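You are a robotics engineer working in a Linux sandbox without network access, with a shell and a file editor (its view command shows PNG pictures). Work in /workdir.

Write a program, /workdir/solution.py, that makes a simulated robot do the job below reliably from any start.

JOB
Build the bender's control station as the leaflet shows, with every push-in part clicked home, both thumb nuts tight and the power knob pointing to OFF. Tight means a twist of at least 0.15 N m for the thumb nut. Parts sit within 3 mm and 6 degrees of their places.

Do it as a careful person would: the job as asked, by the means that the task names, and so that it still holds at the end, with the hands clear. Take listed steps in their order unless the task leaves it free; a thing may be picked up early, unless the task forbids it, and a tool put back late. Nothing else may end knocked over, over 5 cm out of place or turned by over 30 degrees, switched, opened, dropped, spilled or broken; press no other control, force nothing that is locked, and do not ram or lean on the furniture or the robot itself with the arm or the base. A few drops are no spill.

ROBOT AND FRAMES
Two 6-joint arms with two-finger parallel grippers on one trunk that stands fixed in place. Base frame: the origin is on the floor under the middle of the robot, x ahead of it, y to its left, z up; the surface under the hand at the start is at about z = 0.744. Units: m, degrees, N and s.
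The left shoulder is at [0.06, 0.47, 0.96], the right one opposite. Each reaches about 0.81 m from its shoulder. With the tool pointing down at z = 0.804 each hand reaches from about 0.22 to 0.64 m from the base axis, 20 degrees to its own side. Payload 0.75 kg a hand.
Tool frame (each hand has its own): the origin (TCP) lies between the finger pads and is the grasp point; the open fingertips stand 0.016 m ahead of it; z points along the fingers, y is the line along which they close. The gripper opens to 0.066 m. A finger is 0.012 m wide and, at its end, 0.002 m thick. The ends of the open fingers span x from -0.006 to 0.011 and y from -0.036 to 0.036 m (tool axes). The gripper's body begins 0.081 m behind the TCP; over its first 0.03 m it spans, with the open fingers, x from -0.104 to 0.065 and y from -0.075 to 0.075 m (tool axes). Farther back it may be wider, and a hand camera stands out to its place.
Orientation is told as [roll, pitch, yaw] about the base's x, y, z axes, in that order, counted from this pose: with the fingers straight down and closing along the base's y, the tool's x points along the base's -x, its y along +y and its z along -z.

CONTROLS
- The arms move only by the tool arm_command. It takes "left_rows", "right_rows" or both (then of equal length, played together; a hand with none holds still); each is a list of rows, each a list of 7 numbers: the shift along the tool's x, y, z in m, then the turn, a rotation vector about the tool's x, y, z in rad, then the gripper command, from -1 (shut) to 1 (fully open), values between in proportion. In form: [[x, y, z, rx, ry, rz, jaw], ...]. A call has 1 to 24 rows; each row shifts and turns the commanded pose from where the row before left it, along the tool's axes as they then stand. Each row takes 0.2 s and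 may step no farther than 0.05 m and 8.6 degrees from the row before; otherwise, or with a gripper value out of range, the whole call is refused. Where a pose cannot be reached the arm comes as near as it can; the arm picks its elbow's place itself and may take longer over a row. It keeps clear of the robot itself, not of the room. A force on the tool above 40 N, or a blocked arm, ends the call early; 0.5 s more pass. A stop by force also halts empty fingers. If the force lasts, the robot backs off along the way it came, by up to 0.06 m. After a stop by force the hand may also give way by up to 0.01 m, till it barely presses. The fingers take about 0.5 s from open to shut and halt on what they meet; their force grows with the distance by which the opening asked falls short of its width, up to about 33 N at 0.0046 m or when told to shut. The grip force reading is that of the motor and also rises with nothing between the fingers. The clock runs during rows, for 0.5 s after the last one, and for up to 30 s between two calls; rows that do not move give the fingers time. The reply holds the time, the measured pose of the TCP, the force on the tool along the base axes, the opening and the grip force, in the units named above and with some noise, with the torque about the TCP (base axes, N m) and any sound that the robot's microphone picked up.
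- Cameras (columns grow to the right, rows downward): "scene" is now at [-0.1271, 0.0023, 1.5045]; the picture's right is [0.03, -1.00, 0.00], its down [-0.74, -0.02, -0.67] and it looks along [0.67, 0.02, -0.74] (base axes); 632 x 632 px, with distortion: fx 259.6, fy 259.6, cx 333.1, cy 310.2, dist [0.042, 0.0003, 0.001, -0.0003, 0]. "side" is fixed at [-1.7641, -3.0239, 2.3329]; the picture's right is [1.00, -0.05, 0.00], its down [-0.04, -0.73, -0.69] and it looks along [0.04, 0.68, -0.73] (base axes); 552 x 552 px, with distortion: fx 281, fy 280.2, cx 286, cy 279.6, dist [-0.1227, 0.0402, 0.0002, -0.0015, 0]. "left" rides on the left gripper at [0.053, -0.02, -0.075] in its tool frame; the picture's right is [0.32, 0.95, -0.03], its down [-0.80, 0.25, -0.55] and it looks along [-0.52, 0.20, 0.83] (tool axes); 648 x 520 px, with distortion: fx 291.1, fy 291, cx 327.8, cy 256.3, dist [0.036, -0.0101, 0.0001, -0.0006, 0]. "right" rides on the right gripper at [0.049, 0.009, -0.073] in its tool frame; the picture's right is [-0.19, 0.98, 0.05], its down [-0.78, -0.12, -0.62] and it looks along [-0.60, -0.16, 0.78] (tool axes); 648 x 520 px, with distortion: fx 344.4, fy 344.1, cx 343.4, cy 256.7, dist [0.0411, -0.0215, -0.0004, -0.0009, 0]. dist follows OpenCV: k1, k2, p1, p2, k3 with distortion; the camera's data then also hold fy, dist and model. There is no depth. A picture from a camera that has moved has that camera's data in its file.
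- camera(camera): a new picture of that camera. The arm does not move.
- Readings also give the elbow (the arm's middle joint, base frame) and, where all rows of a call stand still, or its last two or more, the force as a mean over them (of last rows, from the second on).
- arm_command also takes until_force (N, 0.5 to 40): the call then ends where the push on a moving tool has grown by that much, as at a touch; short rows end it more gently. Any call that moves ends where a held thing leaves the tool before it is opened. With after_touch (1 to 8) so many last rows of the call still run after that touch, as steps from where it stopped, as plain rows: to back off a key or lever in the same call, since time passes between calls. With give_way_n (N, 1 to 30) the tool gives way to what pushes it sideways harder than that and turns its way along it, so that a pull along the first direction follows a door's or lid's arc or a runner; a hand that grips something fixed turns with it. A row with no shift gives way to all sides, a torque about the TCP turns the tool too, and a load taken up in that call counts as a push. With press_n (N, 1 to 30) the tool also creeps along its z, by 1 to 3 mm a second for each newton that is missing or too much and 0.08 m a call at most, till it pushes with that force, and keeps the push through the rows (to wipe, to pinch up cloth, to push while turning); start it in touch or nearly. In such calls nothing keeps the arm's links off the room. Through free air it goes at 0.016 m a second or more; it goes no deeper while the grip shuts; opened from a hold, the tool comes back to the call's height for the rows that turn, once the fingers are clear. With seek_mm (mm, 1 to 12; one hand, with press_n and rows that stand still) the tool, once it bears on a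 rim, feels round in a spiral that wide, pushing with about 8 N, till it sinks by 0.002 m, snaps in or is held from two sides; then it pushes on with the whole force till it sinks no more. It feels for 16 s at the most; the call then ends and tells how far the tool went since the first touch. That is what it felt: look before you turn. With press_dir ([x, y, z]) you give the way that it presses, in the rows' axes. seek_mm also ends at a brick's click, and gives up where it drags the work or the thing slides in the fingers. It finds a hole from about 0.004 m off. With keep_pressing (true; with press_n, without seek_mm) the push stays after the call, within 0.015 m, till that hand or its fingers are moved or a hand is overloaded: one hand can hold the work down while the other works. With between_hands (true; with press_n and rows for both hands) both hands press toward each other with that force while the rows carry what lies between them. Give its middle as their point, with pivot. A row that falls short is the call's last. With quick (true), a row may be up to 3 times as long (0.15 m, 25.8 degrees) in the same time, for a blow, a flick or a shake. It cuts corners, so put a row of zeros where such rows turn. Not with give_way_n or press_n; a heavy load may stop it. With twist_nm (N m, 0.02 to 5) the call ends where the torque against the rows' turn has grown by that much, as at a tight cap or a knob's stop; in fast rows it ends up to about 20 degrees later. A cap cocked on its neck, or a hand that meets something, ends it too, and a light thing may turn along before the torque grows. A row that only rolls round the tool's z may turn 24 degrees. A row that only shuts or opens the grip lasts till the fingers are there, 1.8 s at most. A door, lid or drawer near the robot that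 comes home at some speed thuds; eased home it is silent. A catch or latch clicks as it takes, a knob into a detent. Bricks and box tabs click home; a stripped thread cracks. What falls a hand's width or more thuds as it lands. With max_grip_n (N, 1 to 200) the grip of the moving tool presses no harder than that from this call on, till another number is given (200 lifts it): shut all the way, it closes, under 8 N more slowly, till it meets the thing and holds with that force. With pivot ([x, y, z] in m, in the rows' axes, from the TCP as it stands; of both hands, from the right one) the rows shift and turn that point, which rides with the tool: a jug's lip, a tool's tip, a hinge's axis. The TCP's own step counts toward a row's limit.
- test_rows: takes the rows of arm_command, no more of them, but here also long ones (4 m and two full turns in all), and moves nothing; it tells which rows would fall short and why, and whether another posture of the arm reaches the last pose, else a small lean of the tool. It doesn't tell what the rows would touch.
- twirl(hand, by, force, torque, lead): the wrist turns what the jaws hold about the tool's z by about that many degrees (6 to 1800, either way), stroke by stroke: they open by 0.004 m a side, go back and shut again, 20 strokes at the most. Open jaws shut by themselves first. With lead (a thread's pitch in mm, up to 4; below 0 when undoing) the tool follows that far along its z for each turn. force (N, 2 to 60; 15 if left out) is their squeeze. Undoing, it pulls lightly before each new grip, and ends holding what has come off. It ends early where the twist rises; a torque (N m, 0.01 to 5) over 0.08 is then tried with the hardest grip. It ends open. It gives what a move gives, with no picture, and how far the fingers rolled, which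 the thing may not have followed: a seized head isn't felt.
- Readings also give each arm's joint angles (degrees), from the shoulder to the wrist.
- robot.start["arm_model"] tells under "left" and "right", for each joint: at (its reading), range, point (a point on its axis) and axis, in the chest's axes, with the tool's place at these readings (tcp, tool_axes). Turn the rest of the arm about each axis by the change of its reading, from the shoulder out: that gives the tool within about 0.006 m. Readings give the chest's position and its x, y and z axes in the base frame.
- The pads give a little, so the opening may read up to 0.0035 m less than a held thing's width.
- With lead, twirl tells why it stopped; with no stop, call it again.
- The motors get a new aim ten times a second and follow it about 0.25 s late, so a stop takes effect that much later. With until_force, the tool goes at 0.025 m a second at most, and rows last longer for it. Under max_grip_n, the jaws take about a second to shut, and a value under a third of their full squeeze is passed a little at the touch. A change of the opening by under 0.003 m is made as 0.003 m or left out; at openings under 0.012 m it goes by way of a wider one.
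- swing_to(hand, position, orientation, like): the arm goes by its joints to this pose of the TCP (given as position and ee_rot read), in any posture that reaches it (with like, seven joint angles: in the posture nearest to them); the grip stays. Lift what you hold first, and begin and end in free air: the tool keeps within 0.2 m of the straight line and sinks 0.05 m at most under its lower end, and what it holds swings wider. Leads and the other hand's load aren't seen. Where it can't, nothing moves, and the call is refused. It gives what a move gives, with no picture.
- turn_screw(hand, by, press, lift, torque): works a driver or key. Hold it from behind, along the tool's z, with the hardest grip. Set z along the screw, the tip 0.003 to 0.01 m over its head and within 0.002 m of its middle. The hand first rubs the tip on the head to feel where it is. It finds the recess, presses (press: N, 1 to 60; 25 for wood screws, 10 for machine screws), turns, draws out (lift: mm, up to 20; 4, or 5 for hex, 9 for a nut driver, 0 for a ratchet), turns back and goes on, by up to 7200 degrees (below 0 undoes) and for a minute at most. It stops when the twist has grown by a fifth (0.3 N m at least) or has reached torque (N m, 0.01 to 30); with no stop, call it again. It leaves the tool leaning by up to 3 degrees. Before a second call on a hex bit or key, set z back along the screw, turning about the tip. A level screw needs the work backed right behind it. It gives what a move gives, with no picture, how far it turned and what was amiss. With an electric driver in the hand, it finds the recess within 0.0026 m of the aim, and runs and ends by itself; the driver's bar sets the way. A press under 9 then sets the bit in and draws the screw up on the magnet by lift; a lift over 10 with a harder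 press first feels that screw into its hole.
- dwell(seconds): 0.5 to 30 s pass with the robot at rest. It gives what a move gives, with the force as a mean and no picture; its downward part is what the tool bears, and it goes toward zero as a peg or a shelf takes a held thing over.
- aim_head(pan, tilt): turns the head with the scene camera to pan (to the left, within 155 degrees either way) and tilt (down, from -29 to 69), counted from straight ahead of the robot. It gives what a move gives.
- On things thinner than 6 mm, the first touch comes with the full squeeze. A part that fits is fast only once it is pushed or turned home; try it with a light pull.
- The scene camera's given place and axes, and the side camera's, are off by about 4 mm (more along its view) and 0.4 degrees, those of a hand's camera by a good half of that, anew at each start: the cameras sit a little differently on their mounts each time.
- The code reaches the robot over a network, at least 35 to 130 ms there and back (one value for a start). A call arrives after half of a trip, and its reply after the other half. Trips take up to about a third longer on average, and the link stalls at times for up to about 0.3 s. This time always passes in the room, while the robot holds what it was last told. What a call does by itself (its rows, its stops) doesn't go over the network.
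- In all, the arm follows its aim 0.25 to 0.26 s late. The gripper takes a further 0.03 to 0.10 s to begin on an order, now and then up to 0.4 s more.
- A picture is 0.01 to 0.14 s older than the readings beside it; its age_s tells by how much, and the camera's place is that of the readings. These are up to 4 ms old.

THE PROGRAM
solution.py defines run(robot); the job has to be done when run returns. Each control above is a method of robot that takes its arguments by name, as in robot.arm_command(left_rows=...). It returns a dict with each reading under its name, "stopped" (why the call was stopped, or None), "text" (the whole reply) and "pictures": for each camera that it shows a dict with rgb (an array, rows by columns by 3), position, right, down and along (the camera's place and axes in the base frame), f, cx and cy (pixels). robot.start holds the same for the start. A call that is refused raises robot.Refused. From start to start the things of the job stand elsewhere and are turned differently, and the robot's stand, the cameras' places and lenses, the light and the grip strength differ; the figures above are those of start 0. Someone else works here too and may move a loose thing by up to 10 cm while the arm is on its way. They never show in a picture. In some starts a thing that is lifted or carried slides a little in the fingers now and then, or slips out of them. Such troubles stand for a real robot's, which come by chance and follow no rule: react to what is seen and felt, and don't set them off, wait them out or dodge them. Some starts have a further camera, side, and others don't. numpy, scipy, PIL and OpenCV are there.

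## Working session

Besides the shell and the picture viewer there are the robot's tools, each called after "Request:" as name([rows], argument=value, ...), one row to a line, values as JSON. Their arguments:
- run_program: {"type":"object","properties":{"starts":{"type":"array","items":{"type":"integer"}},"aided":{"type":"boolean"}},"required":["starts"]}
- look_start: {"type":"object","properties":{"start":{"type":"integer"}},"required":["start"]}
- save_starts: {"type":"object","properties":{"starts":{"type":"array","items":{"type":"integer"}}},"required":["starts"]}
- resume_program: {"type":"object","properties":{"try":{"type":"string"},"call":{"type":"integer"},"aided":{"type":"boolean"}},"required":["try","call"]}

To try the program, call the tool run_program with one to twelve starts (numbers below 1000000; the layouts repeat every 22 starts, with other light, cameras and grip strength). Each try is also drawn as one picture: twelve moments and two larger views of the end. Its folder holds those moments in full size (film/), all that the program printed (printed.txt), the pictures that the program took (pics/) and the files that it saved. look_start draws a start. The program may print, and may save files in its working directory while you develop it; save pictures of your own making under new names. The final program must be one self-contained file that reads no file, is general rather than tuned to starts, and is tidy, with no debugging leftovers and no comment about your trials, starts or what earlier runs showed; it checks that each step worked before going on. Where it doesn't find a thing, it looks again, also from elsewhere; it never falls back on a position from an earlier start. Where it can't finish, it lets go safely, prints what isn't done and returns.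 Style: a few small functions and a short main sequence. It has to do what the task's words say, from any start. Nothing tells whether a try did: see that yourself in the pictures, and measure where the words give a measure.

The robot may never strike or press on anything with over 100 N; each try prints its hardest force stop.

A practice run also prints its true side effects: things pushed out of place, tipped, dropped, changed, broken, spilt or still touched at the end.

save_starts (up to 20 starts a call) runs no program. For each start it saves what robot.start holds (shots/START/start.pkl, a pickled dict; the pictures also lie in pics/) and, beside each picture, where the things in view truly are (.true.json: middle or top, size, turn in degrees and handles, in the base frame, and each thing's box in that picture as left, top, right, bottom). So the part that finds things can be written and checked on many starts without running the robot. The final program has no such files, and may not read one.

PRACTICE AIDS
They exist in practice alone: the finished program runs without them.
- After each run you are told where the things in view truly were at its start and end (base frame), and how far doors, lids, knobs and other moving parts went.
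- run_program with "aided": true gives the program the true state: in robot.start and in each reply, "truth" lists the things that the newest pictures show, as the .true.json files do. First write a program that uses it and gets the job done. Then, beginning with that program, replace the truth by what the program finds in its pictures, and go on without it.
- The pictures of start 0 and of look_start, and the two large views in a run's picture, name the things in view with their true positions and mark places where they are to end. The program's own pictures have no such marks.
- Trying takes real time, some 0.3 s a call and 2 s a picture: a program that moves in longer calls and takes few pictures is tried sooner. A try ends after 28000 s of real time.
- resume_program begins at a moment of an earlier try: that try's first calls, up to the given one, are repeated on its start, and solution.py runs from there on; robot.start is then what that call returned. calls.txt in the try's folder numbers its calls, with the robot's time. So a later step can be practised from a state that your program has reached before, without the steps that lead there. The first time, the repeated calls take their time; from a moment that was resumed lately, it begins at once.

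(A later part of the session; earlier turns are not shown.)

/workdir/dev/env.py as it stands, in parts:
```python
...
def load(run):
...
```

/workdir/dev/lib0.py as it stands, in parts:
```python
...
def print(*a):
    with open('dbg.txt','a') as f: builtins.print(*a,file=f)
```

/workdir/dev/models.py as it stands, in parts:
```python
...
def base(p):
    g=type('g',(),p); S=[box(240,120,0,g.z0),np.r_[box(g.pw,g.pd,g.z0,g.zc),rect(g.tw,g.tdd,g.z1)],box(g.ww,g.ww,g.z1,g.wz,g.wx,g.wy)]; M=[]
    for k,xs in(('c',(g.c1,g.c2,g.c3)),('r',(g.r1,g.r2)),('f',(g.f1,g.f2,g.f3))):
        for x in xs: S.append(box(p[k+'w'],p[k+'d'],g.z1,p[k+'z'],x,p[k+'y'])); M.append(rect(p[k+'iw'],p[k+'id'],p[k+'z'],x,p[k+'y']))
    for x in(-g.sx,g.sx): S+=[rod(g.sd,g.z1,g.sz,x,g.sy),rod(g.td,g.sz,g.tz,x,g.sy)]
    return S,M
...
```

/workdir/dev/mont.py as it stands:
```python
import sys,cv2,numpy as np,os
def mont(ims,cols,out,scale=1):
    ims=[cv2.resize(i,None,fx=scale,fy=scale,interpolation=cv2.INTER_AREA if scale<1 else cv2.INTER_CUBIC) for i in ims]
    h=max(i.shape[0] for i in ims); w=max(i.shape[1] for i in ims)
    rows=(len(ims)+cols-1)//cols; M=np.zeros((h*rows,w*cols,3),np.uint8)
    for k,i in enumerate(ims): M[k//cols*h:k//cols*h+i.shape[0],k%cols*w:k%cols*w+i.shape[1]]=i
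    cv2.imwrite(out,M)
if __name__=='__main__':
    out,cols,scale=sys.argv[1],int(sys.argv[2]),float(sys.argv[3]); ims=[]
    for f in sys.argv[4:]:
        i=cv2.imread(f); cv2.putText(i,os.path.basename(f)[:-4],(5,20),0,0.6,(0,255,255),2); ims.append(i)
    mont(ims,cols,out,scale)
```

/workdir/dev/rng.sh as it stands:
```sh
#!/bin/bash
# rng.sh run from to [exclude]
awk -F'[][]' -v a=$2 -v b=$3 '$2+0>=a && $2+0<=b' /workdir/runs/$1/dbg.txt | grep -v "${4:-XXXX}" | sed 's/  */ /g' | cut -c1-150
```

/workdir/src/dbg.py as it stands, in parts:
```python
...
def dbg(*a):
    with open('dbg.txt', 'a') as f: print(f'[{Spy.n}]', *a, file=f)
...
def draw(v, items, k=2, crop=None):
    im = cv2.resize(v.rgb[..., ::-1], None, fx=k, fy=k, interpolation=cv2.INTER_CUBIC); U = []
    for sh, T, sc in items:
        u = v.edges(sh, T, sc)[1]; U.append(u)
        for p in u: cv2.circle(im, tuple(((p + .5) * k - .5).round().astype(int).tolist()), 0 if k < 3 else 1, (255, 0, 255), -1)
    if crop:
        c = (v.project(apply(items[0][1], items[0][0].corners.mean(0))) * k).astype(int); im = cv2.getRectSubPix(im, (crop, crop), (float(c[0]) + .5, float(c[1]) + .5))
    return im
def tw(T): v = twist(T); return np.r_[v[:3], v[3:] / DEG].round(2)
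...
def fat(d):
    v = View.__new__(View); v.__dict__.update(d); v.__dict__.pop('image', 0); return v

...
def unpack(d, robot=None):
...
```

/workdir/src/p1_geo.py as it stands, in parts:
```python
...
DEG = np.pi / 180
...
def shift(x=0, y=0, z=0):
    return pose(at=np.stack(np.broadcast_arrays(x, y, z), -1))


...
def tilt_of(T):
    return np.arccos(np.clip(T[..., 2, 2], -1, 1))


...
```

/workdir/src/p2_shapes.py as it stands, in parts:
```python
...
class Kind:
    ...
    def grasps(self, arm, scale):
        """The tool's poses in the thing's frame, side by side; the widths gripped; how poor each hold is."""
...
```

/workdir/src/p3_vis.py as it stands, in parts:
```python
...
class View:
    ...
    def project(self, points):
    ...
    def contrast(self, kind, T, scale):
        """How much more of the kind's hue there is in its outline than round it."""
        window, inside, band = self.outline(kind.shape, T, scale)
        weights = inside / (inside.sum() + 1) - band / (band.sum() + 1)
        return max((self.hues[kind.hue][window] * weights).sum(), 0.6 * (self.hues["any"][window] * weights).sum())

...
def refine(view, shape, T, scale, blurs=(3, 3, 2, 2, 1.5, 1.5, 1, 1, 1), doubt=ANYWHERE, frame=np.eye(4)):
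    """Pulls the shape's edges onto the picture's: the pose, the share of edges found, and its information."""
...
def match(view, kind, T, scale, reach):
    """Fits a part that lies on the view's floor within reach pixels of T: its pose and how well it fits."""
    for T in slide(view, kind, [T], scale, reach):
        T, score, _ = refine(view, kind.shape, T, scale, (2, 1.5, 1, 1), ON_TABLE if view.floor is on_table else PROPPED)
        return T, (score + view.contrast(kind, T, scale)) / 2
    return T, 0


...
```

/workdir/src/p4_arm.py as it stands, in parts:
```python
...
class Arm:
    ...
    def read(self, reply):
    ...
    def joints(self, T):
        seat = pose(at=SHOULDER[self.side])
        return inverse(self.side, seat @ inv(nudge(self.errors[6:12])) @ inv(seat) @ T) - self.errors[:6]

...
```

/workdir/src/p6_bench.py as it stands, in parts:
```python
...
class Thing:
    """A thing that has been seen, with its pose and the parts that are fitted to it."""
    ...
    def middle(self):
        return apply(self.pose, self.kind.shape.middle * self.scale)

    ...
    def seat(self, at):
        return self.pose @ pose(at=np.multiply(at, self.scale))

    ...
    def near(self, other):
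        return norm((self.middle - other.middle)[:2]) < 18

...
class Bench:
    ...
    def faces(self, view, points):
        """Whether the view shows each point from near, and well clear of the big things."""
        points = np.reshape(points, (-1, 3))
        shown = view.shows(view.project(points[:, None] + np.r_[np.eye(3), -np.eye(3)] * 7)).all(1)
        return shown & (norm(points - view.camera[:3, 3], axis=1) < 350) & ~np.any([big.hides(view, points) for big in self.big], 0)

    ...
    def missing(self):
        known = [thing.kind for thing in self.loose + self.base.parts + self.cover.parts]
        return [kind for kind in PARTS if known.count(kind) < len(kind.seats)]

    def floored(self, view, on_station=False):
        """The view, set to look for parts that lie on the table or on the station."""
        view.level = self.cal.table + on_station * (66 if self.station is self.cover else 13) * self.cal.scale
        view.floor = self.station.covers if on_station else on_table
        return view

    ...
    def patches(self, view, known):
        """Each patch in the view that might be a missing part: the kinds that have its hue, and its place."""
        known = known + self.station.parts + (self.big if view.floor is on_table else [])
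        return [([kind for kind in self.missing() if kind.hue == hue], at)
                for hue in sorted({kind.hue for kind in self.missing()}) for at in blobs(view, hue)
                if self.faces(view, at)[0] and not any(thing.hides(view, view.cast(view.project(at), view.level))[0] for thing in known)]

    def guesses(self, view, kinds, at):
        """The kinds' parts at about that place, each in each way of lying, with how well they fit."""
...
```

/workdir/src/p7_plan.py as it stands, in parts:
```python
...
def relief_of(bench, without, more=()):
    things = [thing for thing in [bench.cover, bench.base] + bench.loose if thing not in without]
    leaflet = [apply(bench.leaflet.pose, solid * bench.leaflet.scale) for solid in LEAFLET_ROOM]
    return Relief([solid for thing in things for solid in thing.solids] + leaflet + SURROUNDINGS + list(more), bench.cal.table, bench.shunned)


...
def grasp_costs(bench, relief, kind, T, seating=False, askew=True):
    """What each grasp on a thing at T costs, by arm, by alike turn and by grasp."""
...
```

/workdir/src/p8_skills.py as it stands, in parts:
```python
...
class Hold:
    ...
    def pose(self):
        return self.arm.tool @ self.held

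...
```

```bash
cd /workdir/dev; cat > story.sh <<'EOF'
#!/bin/bash
# story.sh run [n]: from each test drop / trouble to the next snap
awk '/TEST DROP|TROUBLE/{on=1} /heard: (snap|pop)|= tighten/{if(on)print "   OK " $1; on=0} on&&/TEST DROP|TROUBLE|cand|LIFT|stopped in|gripped/' /workdir/runs/$1/dbg.txt | grep -v "False$" | sed 's/  */ /g; s/ lean \([0-9]*\).*/ l\1/; s/\(gripped [^[]*\).*/\1/; s/is not where it was/lost/; s/contact block/blk/; s/button cap/cap/; s/TROUBLE the/!/; s/\. / /g; s/ True//' | cut -c1-70 | uniq | head -${2:-40} | tr '\n' ';' | sed 's/\[[0-9]*\] TEST/\n&/g'; echo
EOF
chmod +x story.sh; for s in 91 93 98 90; do echo "== $s"; ./story.sh 041_start$s 60; done
```

```text
== 91

[540] TEST DROP lamp lens carry [469 -70 866.];[546] ! lamp lens lost;[573] cand 0.69 lamp lens [ 529 -162 755.] tilt 90 4;[573] LIFT green blk [ 352 -121 761.] right l0;[583] gripped 28.4 of 28.9 ;[615] gripped 32.2 of 31.0 ;[644] LIFT relay [ 527 -284 763.] right l15;[656] ! hand does not get to the relay;[657] LIFT relay [ 574 -176 763.] right l15;[668] gripped 22.0 of 23.0 ; OK [687];
[1056] TEST DROP thumb nut carry [347 73 864.];[1062] ! thumb nut lost;[1115] cand 0.78 thumb nut [346 74 819.] tilt 0 7;[1115] LIFT thumb nut [494 292 750.] left l0;[1128] gripped 25.2 of 25.4 ; OK [1158];[1230] ! thumb nut has moved;[1230] LIFT thumb nut [340 78 819.] left l0;[1239] gripped 25.2 of 29.3 ;[1257] LIFT thumb nut [466 89 749.] left l15;[1268] gripped 24.6 of 25.4 ;[1285] LIFT thumb nut [474 -1 749.] right l15;[1291] ! thumb nut lost;[1321] cand 0.81 thumb nut [448 -91 749.] tilt 0 7;[1321] LIFT thumb nut [448 -91 749.] right l0;[1333] gripped 25.2 of 25.4 ; OK [1364];
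[1591] TEST DROP power knob rim [280 81 826.]; OK [1618];
[1713] TEST DROP stop cap hover [290 -63 848.];[1717] ! stop cap lost;[1776] cand 0.63 stop cap [294 -71 828.] tilt 5 6;[1776] LIFT stop cap [294 -71 828.] right l0;[1787] gripped 32.5 of 40.9 ;[1803] LIFT stop cap [ 372 -415 758.] right l5;[1816] gripped 35.4 of 36.7 ; OK [1837];
== 93

[329] TEST DROP fuse carrier lift [359 -74 777.];[336] ! fuse carrier lost;[372] cand 0.71 fuse carrier [359 -73 749.] tilt 0 5;[372] LIFT fuse carrier [359 -73 749.] right l0;[383] gripped 25.8 of 26.9 ;[400] LIFT thumb nut [375 155 742.] left l0;[412] gripped 22.8 of 23.3 ;[440] gripped 29.6 of 28.3 ;[469] LIFT relay [ 399 -238 755.] right l15;[479] gripped 20.1 of 21.0 ; OK [503];
[674] TEST DROP green blk lift [ 535 -241 777.];[683] ! green blk lost;[932] cand 0.70 green blk [ 514 -269 742.] tilt 90 5;[932] LIFT green blk [ 702 -295 753.] right l45;[945] gripped 25.8 of 26.5 ;[963] LIFT green blk [ 575 -392 753.] right l0;[974] gripped 25.8 of 26.5 ; OK [995];
[1113] TEST DROP red blk carry [ 480 -161 848.];[1120] ! red blk lost;[1148] cand 0.65 red blk [ 499 -191 748.] tilt 90 3;[1148] LIFT red blk [ 499 -191 748.] right l45;[1161] gripped 14.3 of 14.8 ;[1180] LIFT red blk [ 469 -215 753.] right l0;[1192] gripped 25.8 of 26.5 ; OK [1232];[1424] ! thumb nut lost;[1450] cand 0.77 thumb nut [491 -1 742.] tilt 0 7;[1450] LIFT thumb nut [491 -1 742.] right l15;[1462] gripped 22.8 of 23.3 ;[1479] LIFT thumb nut [ 467 -215 742.] right l0;[1492] gripped 22.4 of 23.3 ; OK [1525];
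[1795] TEST DROP stop cap rim [323 -57 814.]; OK [1809];
== 98

[413] TEST DROP fuse carrier lift [375 31 785.];[421] ! fuse carrier lost;[461] cand 0.58 fuse carrier [328 12 751.] tilt 90 3;[461] LIFT fuse carrier [328 12 751.] left l0;[472] gripped 25.6 of 26.6 ;[501] gripped 29.3 of 28.0 ;[530] LIFT relay [ 360 -245 765.] right l0;[540] gripped 19.8 of 20.6 ;
[551] TEST DROP relay hover [341 24 792.];[555] ! relay lost;[612] cand 0.69 relay [343 26 780.] tilt 1 7;[612] LIFT relay [343 26 780.] left l0;[626] gripped 20.2 of 26.6 ;[644] LIFT relay [455 69 765.] left l1;[655] gripped 19.8 of 20.6 ; OK [675];[686] ! relay lost;[714] cand 0.51 relay [ 434 -168 765.] tilt 0 6;[714] cand 0.50 relay [ 440 -167 758.] tilt 90 6;[714] cand 0.50 relay [ 437 -169 765.] tilt 0 6;[714] cand 0.48 relay [ 431 -170 765.] tilt 180 5;[714] cand 0.47 relay [ 431 -169 765.] tilt 180 5;[937] cand 0.51 relay [ 440 -167 758.] tilt 90 7;[937] LIFT relay [ 440 -167 758.] right l0;[949] gripped 19.8 of 20.6 ;[967] LIFT relay [ 480 -187 758.] right l45;[977] gripped 19.8 of 20.6 ;[999] LIFT relay [ 483 -181 765.] right l52;[1004] ! relay has moved;[1005] LIFT relay [ 484 -174 758.] right l45;[1015] gripped 20.0 of 20.6 ;[1037] LIFT relay [ 483 -191 758.] right l30;[1048] gripped 19.8 of 20.6 ;[1066] LIFT relay [ 483 -185 765.] right l0;[1078] gripped 19.8 of 20.6 ; OK [1098];
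[1363] TEST DROP green blk hover [291 -15 792.];[1367] ! green blk lost;[1394] cand 0.62 green blk [216 -57 758.] tilt 90 3;[1394] LIFT green blk [216 -57 758.] left l15;[1408] gripped 14.0 of 14.5 ;[1425] LIFT green blk [253 166 758.] left l38;[1435] gripped 14.0 of 14.5 ;[1454] LIFT green blk [271 210 763.] left l0;[1465] gripped 14.0 of 14.5 ; OK [1488];
[2165] TEST DROP stop cap rim [300 -97 821.];[2186] >> stopped in row 3 (right hand): the held thing left the tool;;[2186] ! right hand is caught;[2186] ! stop cap lost;[2216] cand 0.67 stop cap [ 232 -138 759.] tilt 63 3;[2216] LIFT stop cap [ 232 -138 759.] right l3;[2227] gripped 31.9 of 33.2 ;[2245] LIFT stop cap [ 266 -248 759.] right l48;[2256] gripped 31.7 of 33.2 ; OK [2276];
== 90

[407] TEST DROP relay carry [ 361 -155 848.];[414] ! relay lost;[641] cand 0.72 relay [ 361 -155 768.] tilt 0 5;[641] LIFT relay [ 438 -459 767.] right l7;[653] gripped 22.6 of 23.4 ; OK [692];
[871] TEST DROP green blk rim [285 24 769.]; OK [887];[965] ! cover cannot be reached;
```

```bash
cd /workdir/dev; for s in 88 89 95 97; do echo "== $s"; ./story.sh 041_start$s 62; done
```

```text
== 88

[486] TEST DROP fuse carrier lift [ 510 -218 787.];[493] ! fuse carrier lost;[516] cand 0.46 fuse carrier [ 471 -235 760.] tilt 90 1;[516] cand 0.44 fuse carrier [ 467 -236 761.] tilt 0 1;[739] cand 0.55 fuse carrier [ 471 -235 760.] tilt 90 6;[739] LIFT fuse carrier [ 560 -277 762.] right l0;[752] gripped 27.6 of 28.3 ; OK [776];
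[1382] TEST DROP pilot bulb rim [352 -32 824.]; OK [1385];[1386] ! pilot bulb lost;[1665] cand 0.42 pilot bulb [348 -32 824.] tilt 3 5;[2266] cand 0.44 pilot bulb [348 -33 824.] tilt 2 5;[2266] LIFT pilot bulb [348 -33 824.] left l0;[2272] ! pilot bulb lost;[2662] LIFT pilot bulb [348 -32 824.] left l0;[2674] gripped 16.7 of 16.8 ; OK [2675];
[2783] TEST DROP power knob rim [294 32 828.];[2787] ! power knob lost;[3329] LIFT power knob [365 -79 826.] right l0;[3333] ! power knob lost;[4399] LIFT power knob [366 -86 825.] right l0;[4402] ! power knob lost;[4945] LIFT power knob [364 -80 826.] right l0;[4949] ! power knob lost;[5491] LIFT power knob [365 -85 826.] right l0;[5495] ! power knob lost;[6525] LIFT power knob [365 -85 827.] right l0;[6528] ! power knob lost;
== 89
[585] ! fuse carrier has moved;[586] LIFT red blk [376 -63 761.] right l0;[590] ! red blk lost;[617] cand 0.52 red blk [363 -93 761.] tilt 0 4;[617] LIFT red blk [363 -93 761.] right l0;[623] ! red blk has moved;[624] LIFT fuse carrier [416 -44 757.] right l0;[635] gripped 28.9 of 29.9 ;[653] LIFT red blk [370 -80 755.] right l45;[657] ! red blk has moved;[658] LIFT red blk [382 -99 761.] right l53;[668] gripped 16.0 of 16.5 ;[697] gripped 33.1 of 31.5 ;[726] LIFT relay [ 557 -134 763.] right l15;[730] ! relay lost;[758] cand 0.68 relay [ 589 -194 763.] tilt 0 5;[758] LIFT relay [ 589 -194 763.] right l15;[768] gripped 28.1 of 28.6 ; OK [789];[840] ! fuse carrier has moved;[841] LIFT fuse carrier [ 525 -167 757.] right l0;[851] gripped 28.9 of 29.9 ; OK [872];[924] ! fuse carrier lost;[947] cand 0.71 fuse carrier [ 714 -209 757.] tilt 0 6;[947] LIFT fuse carrier [ 714 -209 757.] right l37;[958] gripped 28.9 of 29.9 ;[978] LIFT fuse carrier [ 565 -219 757.] right l0;[989] gripped 28.9 of 29.9 ; OK [1015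];[1025] ! green blk lost;[1053] cand 0.69 green blk [ 647 -175 761.] tilt 0 6;[1053] LIFT green blk [576 -78 761.] right l23;[1063] gripped 16.0 of 16.5 ; OK [1082];[1131] ! red blk lost;[1159] cand 0.63 red blk [ 379 -208 756.] tilt 90 8;[1159] LIFT red blk [ 379 -208 756.] right l0;[1169] gripped 16.0 of 16.5 ;[1188] LIFT red blk [ 374 -215 756.] right l45;[1198] gripped 16.0 of 16.5 ;[1216] LIFT red blk [ 376 -214 761.] right l0;[1228] gripped 28.9 of 29.5 ; OK [1246];
[1607] TEST DROP pilot bulb carry [349 206 857.];[1614] ! pilot bulb lost;[1674] cand 0.62 pilot bulb [362 217 746.] tilt 90 4;[1674] LIFT pilot bulb [362 217 746.] left l37;[1686] gripped 11.8 of 13.5 ;[1705] LIFT pilot bulb [373 246 751.] left l0;[1715] gripped 11.8 of 13.5 ; OK [1734];
[1754] TEST DROP lamp lens carry [289 189 858.];[1760] ! lamp lens lost;[1810] cand 0.69 lamp lens [260 194 752.] tilt 0 2;[1810] LIFT lamp lens [260 194 752.] left l7;[1822] gripped 27.0 of 28.1 ; OK [1838];[1913] ! green cap lost;[1938] cand 0.68 green cap [ 479 -195 751.] tilt 0 4;[1938] LIFT green cap [ 479 -195 751.] right l0;[1948] gripped 23.2 of 24.4 ;
== 95

[367] TEST DROP relay lift [ 349 -204 779.];[376] ! relay lost;[574] cand 0.71 relay [ 348 -205 757.] tilt 0 4;[574] LIFT relay [ 348 -205 757.] right l7;[587] gripped 20.4 of 21.0 ; OK [610];
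[821] TEST DROP green blk hover [287 22 783.];[825] ! green blk lost;[872] cand 0.56 green blk [293 -0 760.] tilt 87 8;[872] LIFT green blk [ 600 -214 753.] right l8;[884] gripped 26.0 of 26.5 ; OK [906];[917] ! green blk has moved;[918] LIFT green blk [294 -7 761.] right l0;[930] gripped 26.2 of 32.4 ;[947] LIFT green blk [ 466 -422 744.] right l38;[958] gripped 26.0 of 26.5 ;[977] LIFT green blk [ 471 -421 755.] right l0;[989] gripped 14.5 of 14.8 ; OK [1076];[1221] ! cover has moved; OK [1221];
[1432] TEST DROP pilot bulb carry [348 73 856.];[1438] ! pilot bulb lost;[1502] cand 0.55 pilot bulb [348 72 810.] tilt 2 6;[1502] LIFT pilot bulb [348 72 810.] left l0;[1515] gripped 10.5 of 16.2 ;[1517] ! pilot bulb sits badly in the hand;[1531] LIFT pilot bulb [349 73 811.] left l0;[1542] gripped 10.5 of 16.1 ;[1557] LIFT pilot bulb [470 140 747.] left l2;[1568] gripped 10.5 of 12.1 ; OK [1585];
[1723] TEST DROP black cap rim [285 -18 814.];[1727] ! black cap lost;[1784] cand 0.46 black cap [285 -25 813.] tilt 88 8;[1962] cand 0.46 black cap [285 -25 813.] tilt 88 8;[1962] LIFT black cap [285 -25 813.] left l0;[1969] ! black cap has moved;[1969] LIFT black cap [284 -26 812.] right l12;[1982] gripped 27.1 of 26.2 ;[1987] >> stopped in row 9 (right hand): the arm was blocked; the comm;[1987] ! right arm met something;[1990] ! black cap sits badly in the hand;[1991] ! black cap sits badly in the hand;[1992] ! black cap sits badly in the hand;[1993] ! black cap sits badly in the hand;[1994] ! black cap sits badly in the hand;[1995] ! black cap sits badly in the hand;
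== 97

[258] TEST DROP relay carry [488 -95 854.];[265] ! relay lost;[289] cand 0.51 relay [ 465 -181 758.] tilt 90 6;[289] cand 0.51 relay [ 466 -183 758.] tilt 90 6;[446] cand 0.51 relay [ 465 -181 758.] tilt 90 6;[446] LIFT lamp lens [343 119 759.] left l0;[450] ! lamp lens lost;[475] cand 0.70 lamp lens [389 71 759.] tilt 0 4;[475] LIFT lamp lens [389 71 759.] left l0;[488] gripped 24.3 of 25.5 ;[505] LIFT fuse carrier [333 -26 763.] right l0;[518] gripped 26.2 of 27.1 ;[548] gripped 30.0 of 28.6 ;[577] LIFT relay [607 -92 768.] right l23;[587] gripped 25.1 of 26.0 ; OK [610];
[906] TEST DROP green blk hover [293 25 795.];[910] ! green blk lost;[959] cand 0.54 green blk [305 -0 771.] tilt 88 8;[959] LIFT green blk [ 558 -109 766.] right l15;[969] gripped 14.4 of 15.0 ; OK [991];[1338] ! fingers have missed the thumb nut; OK [1338];[1345] ! cover has moved; OK [1345];
[1532] TEST DROP lamp lens hover [352 17 845.];[1536] ! lamp lens lost;[2292] TROUBLE no lamp lens is to be found;[2660] TROUBLE no lamp lens is to be found;[3017] TROUBLE no lamp lens is to be found;[3374] TROUBLE no lamp lens is to be found;[3747] TROUBLE no lamp lens is to be found;[4103] TROUBLE no lamp lens is to be found;
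```

```bash
cd /workdir/dev; rm -rf ../runs/041_*/pics ../runs/03[89]_*/pics; grep "measure\|^\[[0-9]*\] \(base\|cover\|leaflet\)" ../runs/041_start89/dbg.txt | sed 's/  */ /g; s/measure //; s/score //' | cut -c1-135 | head -27; grep -n "stopped in" ../runs/041_start89/dbg.txt | grep -v torque | cut -c1-120; ./rng.sh 041_start91 644 657 "====" ; ./rng.sh 041_start97 1300 1352 "====\|thread"
```

```text
[8] leaflet [674.06 97.98 744. -0. 0. -71.93] 1.05 1.06
[8] cover [515.18 469.36 744. -0. -0. -87.33] 1.10 1.23
[8] base [454.63 154.42 744. -0. 0. -78.67] 1.05 1.15
[11] base right (290, 25, 0, 0) 0.20 [-38.61 -49.71 25.14 -1.75 5.1 -1.79] scale 1.075 table 744.0
[14] base right (270, 30, 40, 0) 0.24 [-21.73 -34.6 0.76 -1.72 2.75 2.4 ] scale 1.075 table 744.0
[17] base right (260, 35, -45, -35) 0.26 [-19.02 -25.45 -2.77 -0.43 4.5 -1.58] scale 1.075 table 744.0
[20] base right (250, 35, 60, 35) 0.28 [-16.29 -26.79 10.57 -2.86 0.93 -1.1 ] scale 1.075 table 744.0
[23] base right (250, 35, 0, 35) 0.30 [-14.39 17.6 -8.76 0.4 -0.52 -1.5 ] scale 1.075 table 744.0
[26] base right (250, 30, -40, 0) 0.29 [-11.35 20.75 -19.52 0.24 1.9 -2.66] scale 1.075 table 744.0
[29] base right (250, 35, 0, -35) 0.22 [-15.79 -36.42 -2.29 -1.05 0.85 1.62] scale 1.075 table 744.0
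[32] base right (230, 15, 0, 0) 0.20 [-28.87 -36.9 18.73 -2.24 2.59 -3.03] scale 1.075 table 744.0
[38] base left (290, 25, 0, 0) 0.78 [-9.68 -8.48 -1.5 -2.44 1.52 2.26] scale 1.031 table 749.6
[41] base left (270, 30, 40, 0) 0.75 [ 0.51 3.3 -0.85 0.16 -0.06 0.1 ] scale 1.068 table 745.3
[44] base left (260, 35, -45, -35) 0.77 [ 0.6 -2.93 0.1 -0.41 -0.24 -0.28] scale 1.081 table 740.5
[47] base left (250, 35, 60, 35) 0.79 [-0.36 0.26 -0.04 0.05 -0. -0.01] scale 1.078 table 741.3
[50] base left (250, 35, 0, 35) 0.79 [ 0.53 -0.21 -0.55 0.12 -0.21 0.12] scale 1.081 table 741.0
[53] base left (250, 30, -40, 0) 0.82 [-0.16 -0.04 0.15 0.14 -0.11 0.1 ] scale 1.082 table 741.0
[57] base left (250, 35, 0, -35) 0.75 [-0.6 0.94 0.49 0.2 -0.5 0.25] scale 1.078 table 741.3
[60] base left (230, 15, 0, 0) 0.79 [ 0.23 -0.06 -0.23 -0.07 0.09 -0.04] scale 1.080 table 741.0
[63] cover left (230, 0, 0, 0) 0.82 [-9.96 1.48 -3.4 0.1 -0.09 1.09] scale 1.079 table 740.9
[66] cover left (220, 5, 70, 20) 0.84 [ 0.42 0.33 0.1 0.17 -0.17 0.01] scale 1.078 table 740.7
[69] cover left (220, 5, -70, -20) 0.85 [ 0.2 -0.27 -0.1 0.06 0.03 -0.03] scale 1.078 table 740.7
[709] base left (230, 0, 0, 0) 0.82 [19.68 7.62 7.54 -1.04 -0.39 10.95] scale 1.078 table 740.9
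[712] base left (220, 5, 70, 20) 0.81 [ 0.28 -0.27 0.16 0.22 -0.24 -0.02] scale 1.078 table 740.8
[715] base left (220, 5, -70, -20) 0.79 [ 0.11 0.19 -0.58 0.21 0.15 0.08] scale 1.078 table 740.9
[720] base right (230, 0, 0, 0) 0.30 [-12.92 -22.47 4.87 0.19 1.98 -2.32] scale 1.078 table 740.9
[723] base right (220, 5, 70, 20) 0.72 [-11.1 -24.87 -2.26 -1.74 4.83 -1.6 ] scale 1.078 table 741.4
582:[2655]    >> stopped in row 12 (left hand): the arm was blocked; the commanded pose is now the measured one
587:[2664]    >> stopped in row 2 (left hand): the force on the tool passed its limit at 48 N (the readings are from aft
588:[2665]    >> stopped in row 2 (left hand): the force on the tool passed its limit at 48 N (the readings are from aft
589:[2666]    >> stopped in row 3 (left hand): the force on the tool passed its limit at 48 N (the readings are from aft
590:[2667]    >> stopped in row 3 (left hand): the force on the tool passed its limit at 48 N (the readings are from aft
[644] measure base right (220, 5, -70, -20) score 0.81 [ 0.15 0.13 0.19 -0.16 0.06 0.02] scale 1.056 table 740.7
[644] LIFT relay [ 527. -284. 763.] right lean 15 [24. 55. 56. -6. 87. -5.]
[648] check relay 0.91 [-1.99 -1.75 0. -0. -0. -2.01]
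[656] grip [-0.9 -0.38 -9.49 0.04 -1.02 0.02] [3.7 1.6 0.1]
[656] TROUBLE the hand does not get to the relay
[657] LIFT relay [ 574. -176. 763.] right lean 15 [ 27. 53. 61. 8. 59. 129.]
[1301] stroke [-1.2 -2.05 18.61] [-1.09 -2.86 18.6 ] -134 0.07 [-1.2 1.6 0. ] 23.2 22.8
[1306] stroke [-2.16 -3.77 17.19] [-1.76 -4.53 17.26] -135 0.03 [-0.2 -0.1 0.8] 22.8 22.8
[1311] >> stopped in row 5 (left hand): the torque grew by the amount asked; the commanded pose is now the measured one
[1311] stroke [-2.42 -5.2 16.72] [-0.13 -8.25 16.98] 98 -0.22 [-2. -1.3 -0.2] 22.8 22.8
[1316] wrench 60.5 0.17 [ 0.5 -0.4 -0.1] 22.4
[1317] wrench 57.8 0.12 [ 0. -0.4 -1.1] 22.4
[1318] wrench 56.1 0.2 [ 0.2 -0.7 -0.5] 22.4
[1319] wrench 53.9 0.15 [ 1.4 -0.8 -0.4] 22.0
[1320] wrench 51.6 0.02 [-1.8 2.9 0.6] 22.0
[1321] wrench 50.0 0.12 [ 2.7 -0.4 0. ] 21.7
[1322] wrench 47.9 0.17 [0.3 1.2 0.6] 21.7
[1323] wrench 46.3 0.21 [ 1.6 1.4 -0.9] 21.7
[1324] wrench 44.0 0.18 [-1.4 3.3 0.6] 21.7
[1325] wrench 42.1 0.12 [ 0.6 -0.2 -0.1] 21.3
[1326] wrench 40.3 0.28 [ 0.8 2.3 -0.1] 21.3
[1327] wrench 38.1 0.12 [ 2.4 -0.9 0.1] 20.9
[1328] wrench 36.0 0.17 [ 4.4 -1.9 0.1] 20.9
[1329] wrench 33.6 -0.07 [ 1.6 -0.2 -0.1] 20.5
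[1330] wrench 31.3 -0.02 [ 3.3 1.4 -1.2] 19.8
[1331] wrench 29.5 0.03 [ 3. 1.6 -1. ] 19.8
[1332] wrench 27.3 0.02 [ 3.3 2.3 -0.7] 19.4
[1333] wrench 26.1 0.1 [1.5 3.3 0.8] 19.0
[1334] wrench 23.8 0.1 [2.5 3.7 1.4] 18.6
[1338] TROUBLE the fingers have missed the thumb nut
[1345] check cover 0.82 [ 5.81 17.93 -0.01 -0.03 -0.06 0.6 ]
[1345] TROUBLE the cover has moved
[1348] check cover 0.87 [ 0.15 0.09 -0.04 0.07 0.04 0.08]
```

```bash
cd /workdir/dev; awk '$1>636 && $1<662' ../runs/041_start91/anchor.txt; sed -n '644,657p' ../runs/041_start91/calls.txt | tr '\n' ';'; cat > t18.py <<'EOF'
exec(open('/workdir/dev/env.py').read())
b=unpack(pickle.load(open('/workdir/runs/041_start91/c656.pkl','rb'))); a=b.arms[1]; print(a.trim/DEG,(a.q-a.goal)/DEG,a.way)
b=unpack(pickle.load(open('/workdir/runs/041_start90/c965.pkl','rb')))
k=b.cover; r=relief_of(b,[k]); seat=b.base.seat(k.kind.seats[0])
here=grasp_costs(b,r,k.kind,k.pose); on=grasp_costs(b,r,k.kind,seat,True,False)
print((here<np.inf).sum((1,2)),(on<np.inf).sum((1,2)),here.min(), tw(b.leaflet.pose), b.leaflet.scale, tw(k.pose))
tools=k.kind.grasps(b.arms[0],round(b.cal.scale,2))[0]
for i in np.argsort(here[0,0])[:30:6]: print(here[0,0,i].round(),(b.arms[0].joints(k.pose@tools[i])/DEG).round(),(b.arms[0].joints(seat@tools[i])/DEG).round(), (180-tilt_of(tools[i])/DEG).round())
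EOF
python3 t18.py
```

```text
637 right -0.21 0.2 0.3 -0.0 0.0 0.0 0.05 0.06 0.23 0.09 -0.2 -0.01
640 right -0.38 0.21 0.04 0.07 0.12 0.01 0.04 0.02 0.23 0.05 0.07 -0.1
643 right 0.2 -0.5 -0.12 -0.11 0.01 0.4 -0.07 -0.02 0.16 0.07 0.11 -0.2
646 right 0.81 0.35 1.1 0.0 0.01 -0.06 -0.09 0.31 -0.47 -0.04 0.46 -0.18
660 right -0.0 0.1 -0.0 0.0 0.01 -0.1 -0.0 0.29 -0.18 0.06 0.22 -0.04
644 1172.2 s camera;645 1179.1 s arm_command;646 1179.9 s swing_to;647 1181.2 s arm_command;648 1181.3 s camera;649 1183.8 s arm_command;650 1185.2 s arm_command;651 1186.4 s arm_command;652 1187.4 s arm_command;653 1188.1 s arm_command;654 1189.7 s arm_command;655 1191.3 s arm_command;656 1192.9 s arm_command;657 1195.1 s arm_command;[-0.03  1.    0.23 -0.01  0.09 -0.12] [-0.02 -0.95 -0.12 -0.    0.04 -0.02] [-1. -1.  1.  1. -1.  1.]
[21  0] [ 71 145] 36.30702570963669 [ 751.66 -243.27  744.      0.     -0.   -101.48] 1.0500000000000003 [707.56 168.44 744.85  -0.    -0.   -99.43]
36.0 [ 28.  64.  34.   2.  52. 161.] [  76.   35.   89.  -41.   38. -113.] 30.0
49.0 [ 27.  55.  58.  17.  24. -34.] [ 79.  34.  97. -73.  34.  98.] 45.0
67.0 [ 24.  62.  39.  18.  48. -46.] [ 74.  31.  99. -53.  23.  65.] 38.0
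78.0 [ 22.  56.  59.  51.  30. -78.] [  77.   31.  109. -111.   24.  124.] 52.0
inf [  30.  104.   12. -185.  122.   10.] [ 66. 110.  12. 168. 125. -40.] 172.0
```

```bash
cd /workdir/runs; for f in 039*/dbg.txt 041*/dbg.txt; do sed 's/[][]/ /g' $f | awk -v f=${f:0:11} '/LIFT/{l=$0} $2=="grip"{n++; if($5>1.8||$5<-1.8||$3>2||$3<-2){print f,$1,$3,$4,$5,"F",$9,$10,$11,l}}' | sed 's/  */ /g' | cut -c1-150; done | grep -v start89; cat 039*/dbg.txt 041*/dbg.txt | grep -c " grip "; ls 041_start91/d06[4-6]*
```

```text
039_start94 1143 -1.35 -0.22 -28.15 F 0.2 1. 2.5 1128 LIFT green button cap 256. -425. 761. right lean 0 12. 4. 153. 3. 23. -156. 
039_start94 1177 -2.62 0.85 -27.54 F -0.1 -0.4 3.1 1164 LIFT green button cap 257. -425. 761. right lean 0 12. 4. 153. 3. 23. -156. 
039_start94 1211 -0.63 0.16 -26.94 F -0.1 0.1 2.5 1198 LIFT green button cap 257. -425. 761. right lean 0 12. 4. 153. 3. 23. -156. 
039_start94 1245 -0.99 0.09 -28.65 F 0.6 -0.1 2.8 1232 LIFT green button cap 257. -424. 761. right lean 0 12. 4. 153. 3. 23. -156. 
039_start94 1279 -2.55 1.39 -29.81 F 0.1 0.6 2.4 1266 LIFT green button cap 257. -424. 761. right lean 0 12. 4. 153. 3. 23. -156. 
039_start94 1313 -0.74 -0.01 -26.73 F -0.5 0.3 2.8 1300 LIFT green button cap 257. -425. 761. right lean 0 11. 4. 153. 3. 23. -156. 
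039_start96 417 -2.94 0.4 -1.81 F 0.1 -0.8 1.5 405 LIFT relay 535. -164. 756. right lean 8 33. 51. 65. -0. 57. 5. 
041_start88 796 2.06 -1.56 -2.55 F 2.4 1.7 1.4 780 LIFT fuse carrier 557. -173. 762. right lean 0 30. 59. 48. 2. 74. -152. 
041_start90 300 2.27 0.08 2.4 F -1.3 -0.9 2. 286 LIFT fuse carrier 361. -122. 761. right lean 0 49. 38. 90. 1. 53. -16. 
041_start91 656 -0.9 -0.38 -9.49 F 3.7 1.6 0.1 644 LIFT relay 527. -284. 763. right lean 15 24. 55. 56. -6. 87. -5. 
041_start93 1491 2.77 -1.06 1.17 F -3.2 -2.1 1.7 1479 LIFT thumb nut 467. -215. 742. right lean 0 32. 43. 86. -0. 53. 35. 
415
041_start91/d0648_check.jpg
041_start91/d0662_check.jpg
```

View /workdir/runs/041_start91/d0648_check.jpg

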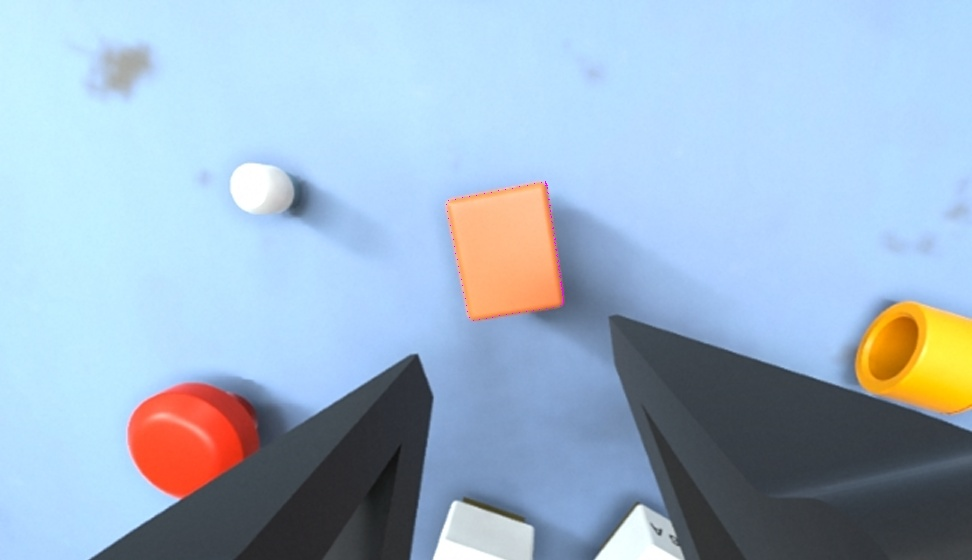

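```bash
cd /workdir/dev; cat > t20.py <<'EOF'
exec(open('/workdir/dev/env.py').read())
def sta(run,after):
    f=min((f for f in glob.glob(f'/workdir/runs/{run}/station*.pkl') if int(f.split('station')[-1][:-4])>after),key=lambda f:int(f.split('station')[-1][:-4]))
    d,V=pickle.load(open(f,'rb')); b=unpack(d); return b,[b.floored(fat(v),True) for v in V]
CASES=[('041_start88',2787,(270,27,831)),('041_start89',1950,None),('041_start95',1727,(285,-25,813)),('041_start97',1536,(356,15,827)),('041_start88',1386,(348,-32,824))]
if __name__=='__main__':
    ims=[]
    for run,after,at in CASES:
        b,V=sta(run,after); at=np.array(at if at else b.last_seen,float); print(run,len(V),b.last_seen,b.station.middle)
        for v in V[0],V[2],V[5]:
            u=v.project(at); ims.append(cv2.resize(cv2.getRectSubPix(v.rgb[...,::-1].copy(),(140,110),tuple(map(float,u))),None,fx=2,fy=2))
    mont([ims[3*j+i] for i in range(3) for j in range(5)],5,'/workdir/v/a.png')
EOF
python3 t20.py;  ./story.sh 041_start89 120 | tail -1 | cut -c1-900
```

```text
041_start88 8 [294.08  32.82 855.64] [327.97 -31.16 786.88]
041_start89 8 [295.27  22.2  860.71] [325.52   1.87 783.14]
041_start95 8 [283.43 -23.92 837.36] [303.78  -0.57 775.5 ]
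041_start97 8 [352.48  17.13 847.56] [319.19  16.22 786.91]
041_start88 8 [350.77 -33.93 861.71] [314.9  -36.56 787.21]
[2095] TEST DROP black cap rim [309 -24 825.];[2099] ! black cap lost;[2639] cand 0.55 black cap [309 -32 825.] tilt 0 7;[2639] LIFT black cap [309 -32 825.] left l0;[2651] gripped 30.8 of 28.3 ;[2655] >> stopped in row 12 (left hand): the arm was blocked; the comm;[2655] ! left arm met something;[2664] >> stopped in row 2 (left hand): the force on the tool passed i;[2665] >> stopped in row 2 (left hand): the force on the tool passed i;[2666] >> stopped in row 3 (left hand): the force on the tool passed i;[2667] >> stopped in row 3 (left hand): the force on the tool passed i;[2671] ! black cap lost;[3711] TROUBLE no black cap is to be found;[4207] TROUBLE no black cap is to be found;[4719] TROUBLE no black cap is to be found;[5196] TROUBLE no black cap is to be found;[5707] TROUBLE no black cap is to be found;[6203] TROUBLE no black cap is to be found;
```

View /workdir/v/a.png

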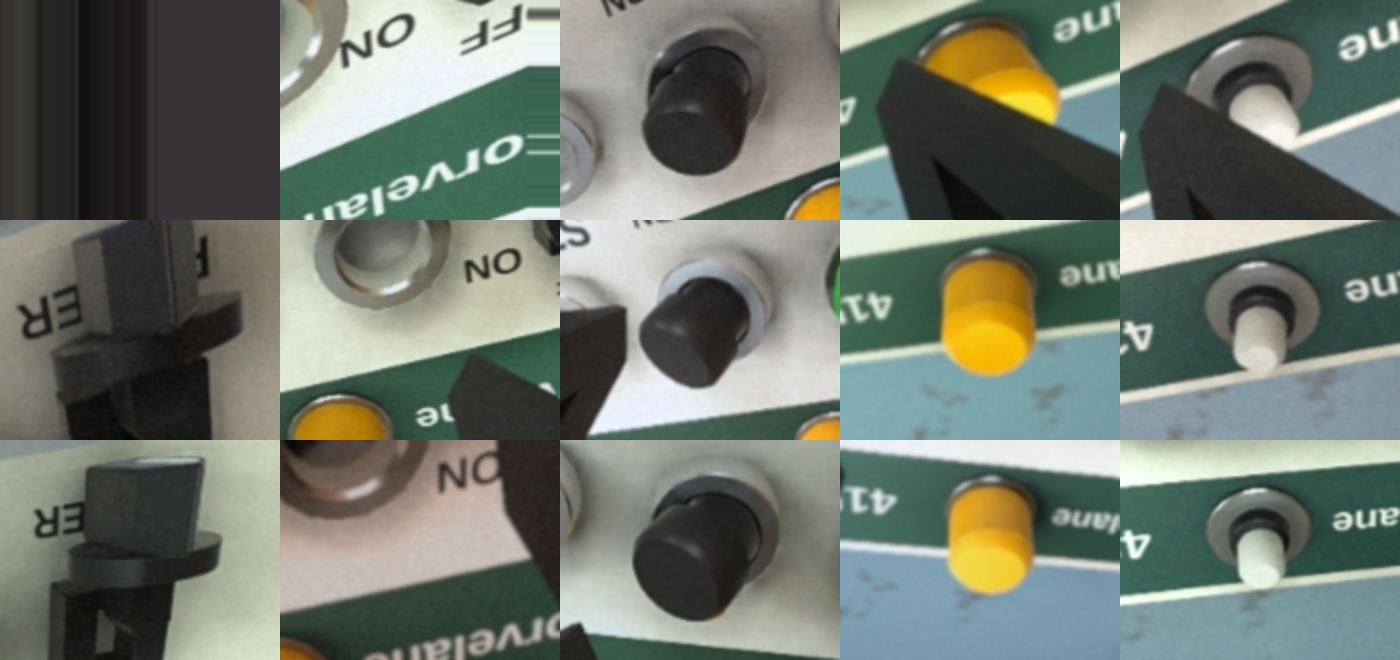

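```bash
cd /workdir/dev; cat > t21.py <<'EOF'
__name__='x'; exec(open('/workdir/dev/t20.py').read())
import copy as _c; copy=_c.copy
CASES=[('041_start88',2787,'knob 270,27,831'),('041_start89',2099,'blk 309,-30,829'),('041_start95',1727,'blk 285,-25,815'),('041_start97',1536,'lens 353,18,827'),('041_start88',1386,'bulb 348,-32,824'),('041_start91',1062,'nut 343,76,819'),('041_start91',1717,'stop 294,-71,828'),('041_start95',825,'g 294,-5,761'),('041_start95',1438,'bulb 348,72,810'),('041_start97',910,'g 305,0,771'),('041_start98',555,'relay 343,26,780'),('041_start93',683,'none'),('041_start90',414,'none'),('041_start88',493,'none')]
def rec(self,views):
    guessed=[(.75,Thing(kind,self.station.seat(at)@shift(z=z),self.cal.scale)) for kind in self.missing() for at in kind.seats if (kind,at) not in self.station.fitted for z in (1,7)]; scores={}
    for view in views:
        for kinds, at in self.patches(view, self.loose + [part for score, part in guessed if score > 0.76]):
            guessed += self.guesses(view, kinds, at)
    for _, part in sorted(guessed, key=lambda guess: -guess[0]):
        if sum(part.near(other) and part.kind is other.kind and part.pose[2, :3] @ other.pose[2, :3] > 0.99 for other in scores) < 2: scores[part] = []
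    for blur in BL:
        for view in views:
            for part in scores:
                if self.faces(view, part.middle)[0]: part.pose=refine(view,part.kind.shape,part.pose,part.scale,(blur,blur),DOUBT)[0]
    for view in views:
        for part in scores:
            if self.faces(view, part.middle)[0]:
                T,s=match(view, part.kind, part.pose, part.scale, 3); c=view.contrast(part.kind,T,part.scale); scores[part].append((s,2*s-c,c))
    rating={p:np.mean(sorted(its)[len(its)//4:]+[(.35,.5,.2)],0) for p,its in scores.items()}; out=[]
    for p in sorted(rating,key=lambda p:-rating[p][0]):
        if not any(map(p.near,out)) and len(out)<2: out.append(p); print('  |',rating[p].round(2),p.middle.round().astype(int),'t%.0f'%(tilt_of(p.pose)/DEG),end='')
    print(); return out
ims=[]
BL=eval(sys.argv[1]); DOUBT=eval(sys.argv[2])
for run,after,tag in CASES:
    try: b,V=sta(run,after)
    except ValueError: continue
    t=time.time(); print(tag.ljust(17),end=''); out=rec(b,V)
    if out and tag!='none':
        k=out[0]; W=[v for v in V if b.faces(v,k.middle)[0]]
        ims.append(np.vstack([draw(v,[(k.kind.shape,k.pose,k.scale)],1.3,140) for v in (W[0],W[-1])]))
mont(ims,11,'/workdir/v/a.png')
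EOF
time python3 t21.py "()" "0" | sed 's/  */ /g' > /tmp/a & python3 t21.py "(6,4,2)" "(1.5,1.5,1.5,.1,.1,.1)" | sed 's/  */ /g' > /tmp/b; wait; cat /tmp/a /tmp/b
```

```text
knob 270,27,831 | [0.43 0.46 0.39] [366 -86 826] t121 | [0.41 0.47 0.35] [348 -8 826] t125
blk 309,-30,829 | [0.44 0.35 0.54] [308 -27 828] t0 | [0.33 0.41 0.24] [345 31 822] t0
blk 285,-25,815 | [0.51 0.39 0.63] [283 -23 816] t0 | [0.3 0.34 0.25] [324 -20 810] t92
lens 353,18,827 | [0.72 0.72 0.72] [352 18 825] t0
bulb 348,-32,824 | [0.41 0.69 0.13] [349 -32 824] t0 | [0.35 0.36 0.35] [ 377 -121 820] t89
nut 343,76,819 | [0.78 0.74 0.82] [346 74 819] t0 | [0.35 0.5 0.2 ] [342 113 819] t0
stop 294,-71,828 | [0.52 0.42 0.61] [292 -66 833] t0
g 294,-5,761 | [0.6 0.66 0.54] [293 0 760] t87 | [0.29 0.39 0.2 ] [286 22 765] t0
bulb 348,72,810 | [0.55 0.69 0.4 ] [348 72 810] t2 | [0.31 0.45 0.18] [339 4 811] t0
g 305,0,771 | [0.58 0.63 0.53] [305 0 771] t88 | [0.32 0.39 0.24] [296 -30 779] t179
relay 343,26,780 | [0.69 0.74 0.63] [343 26 780] t1 | [0.47 0.5 0.43] [353 62 768] t91
none | [0.4 0.44 0.36] [313 24 756] t90 | [0.35 0.43 0.26] [317 -26 764] t177
none | [0.24 0.43 0.04] [346 18 780] t0 | [0.22 0.41 0.04] [345 63 780] t0
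none | [0.27 0.46 0.08] [358 -77 773] t0 | [0.26 0.48 0.05] [355 -51 773] t0
knob 270,27,831 | [0.42 0.49 0.34] [351 4 819] t130 | [0.4 0.41 0.38] [367 -84 824] t129
blk 309,-30,829 | [0.65 0.66 0.64] [307 -30 828] t27 | [0.35 0.4 0.31] [345 28 827] t100
blk 285,-25,815 | [0.68 0.7 0.66] [285 -26 816] t33 | [0.31 0.35 0.26] [328 63 807] t111
lens 353,18,827 | [0.74 0.73 0.74] [352 17 829] t1
bulb 348,-32,824 | [0.41 0.69 0.13] [349 -32 823] t3 | [0.4 0.42 0.38] [ 378 -125 818] t100
nut 343,76,819 | [0.78 0.75 0.82] [346 74 819] t1 | [0.35 0.5 0.2 ] [342 113 819] t0
stop 294,-71,828 | [0.75 0.77 0.74] [293 -71 832] t19
g 294,-5,761 | [0.6 0.67 0.54] [293 0 762] t84 | [0.31 0.45 0.17] [286 22 763] t19
bulb 348,72,810 | [0.55 0.69 0.4 ] [347 72 810] t4 | [0.35 0.5 0.2 ] [336 2 808] t7
g 305,0,771 | [0.58 0.65 0.52] [304 -1 773] t93 | [0.32 0.47 0.17] [292 23 773] t14
relay 343,26,780 | [0.72 0.78 0.66] [342 22 783] t0 | [0.41 0.46 0.37] [352 57 763] t94
none | [0.36 0.5 0.22] [314 26 761] t10 | [0.28 0.35 0.22] [316 -18 770] t155
none | [0.24 0.43 0.05] [346 18 778] t13 | [0.23 0.42 0.05] [345 59 781] t10
none | [0.32 0.52 0.13] [352 -80 771] t9 | [0.29 0.54 0.03] [347 -50 776] t17
real	1m18.628s
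user	1m17.583s
sys	0m0.475s
```

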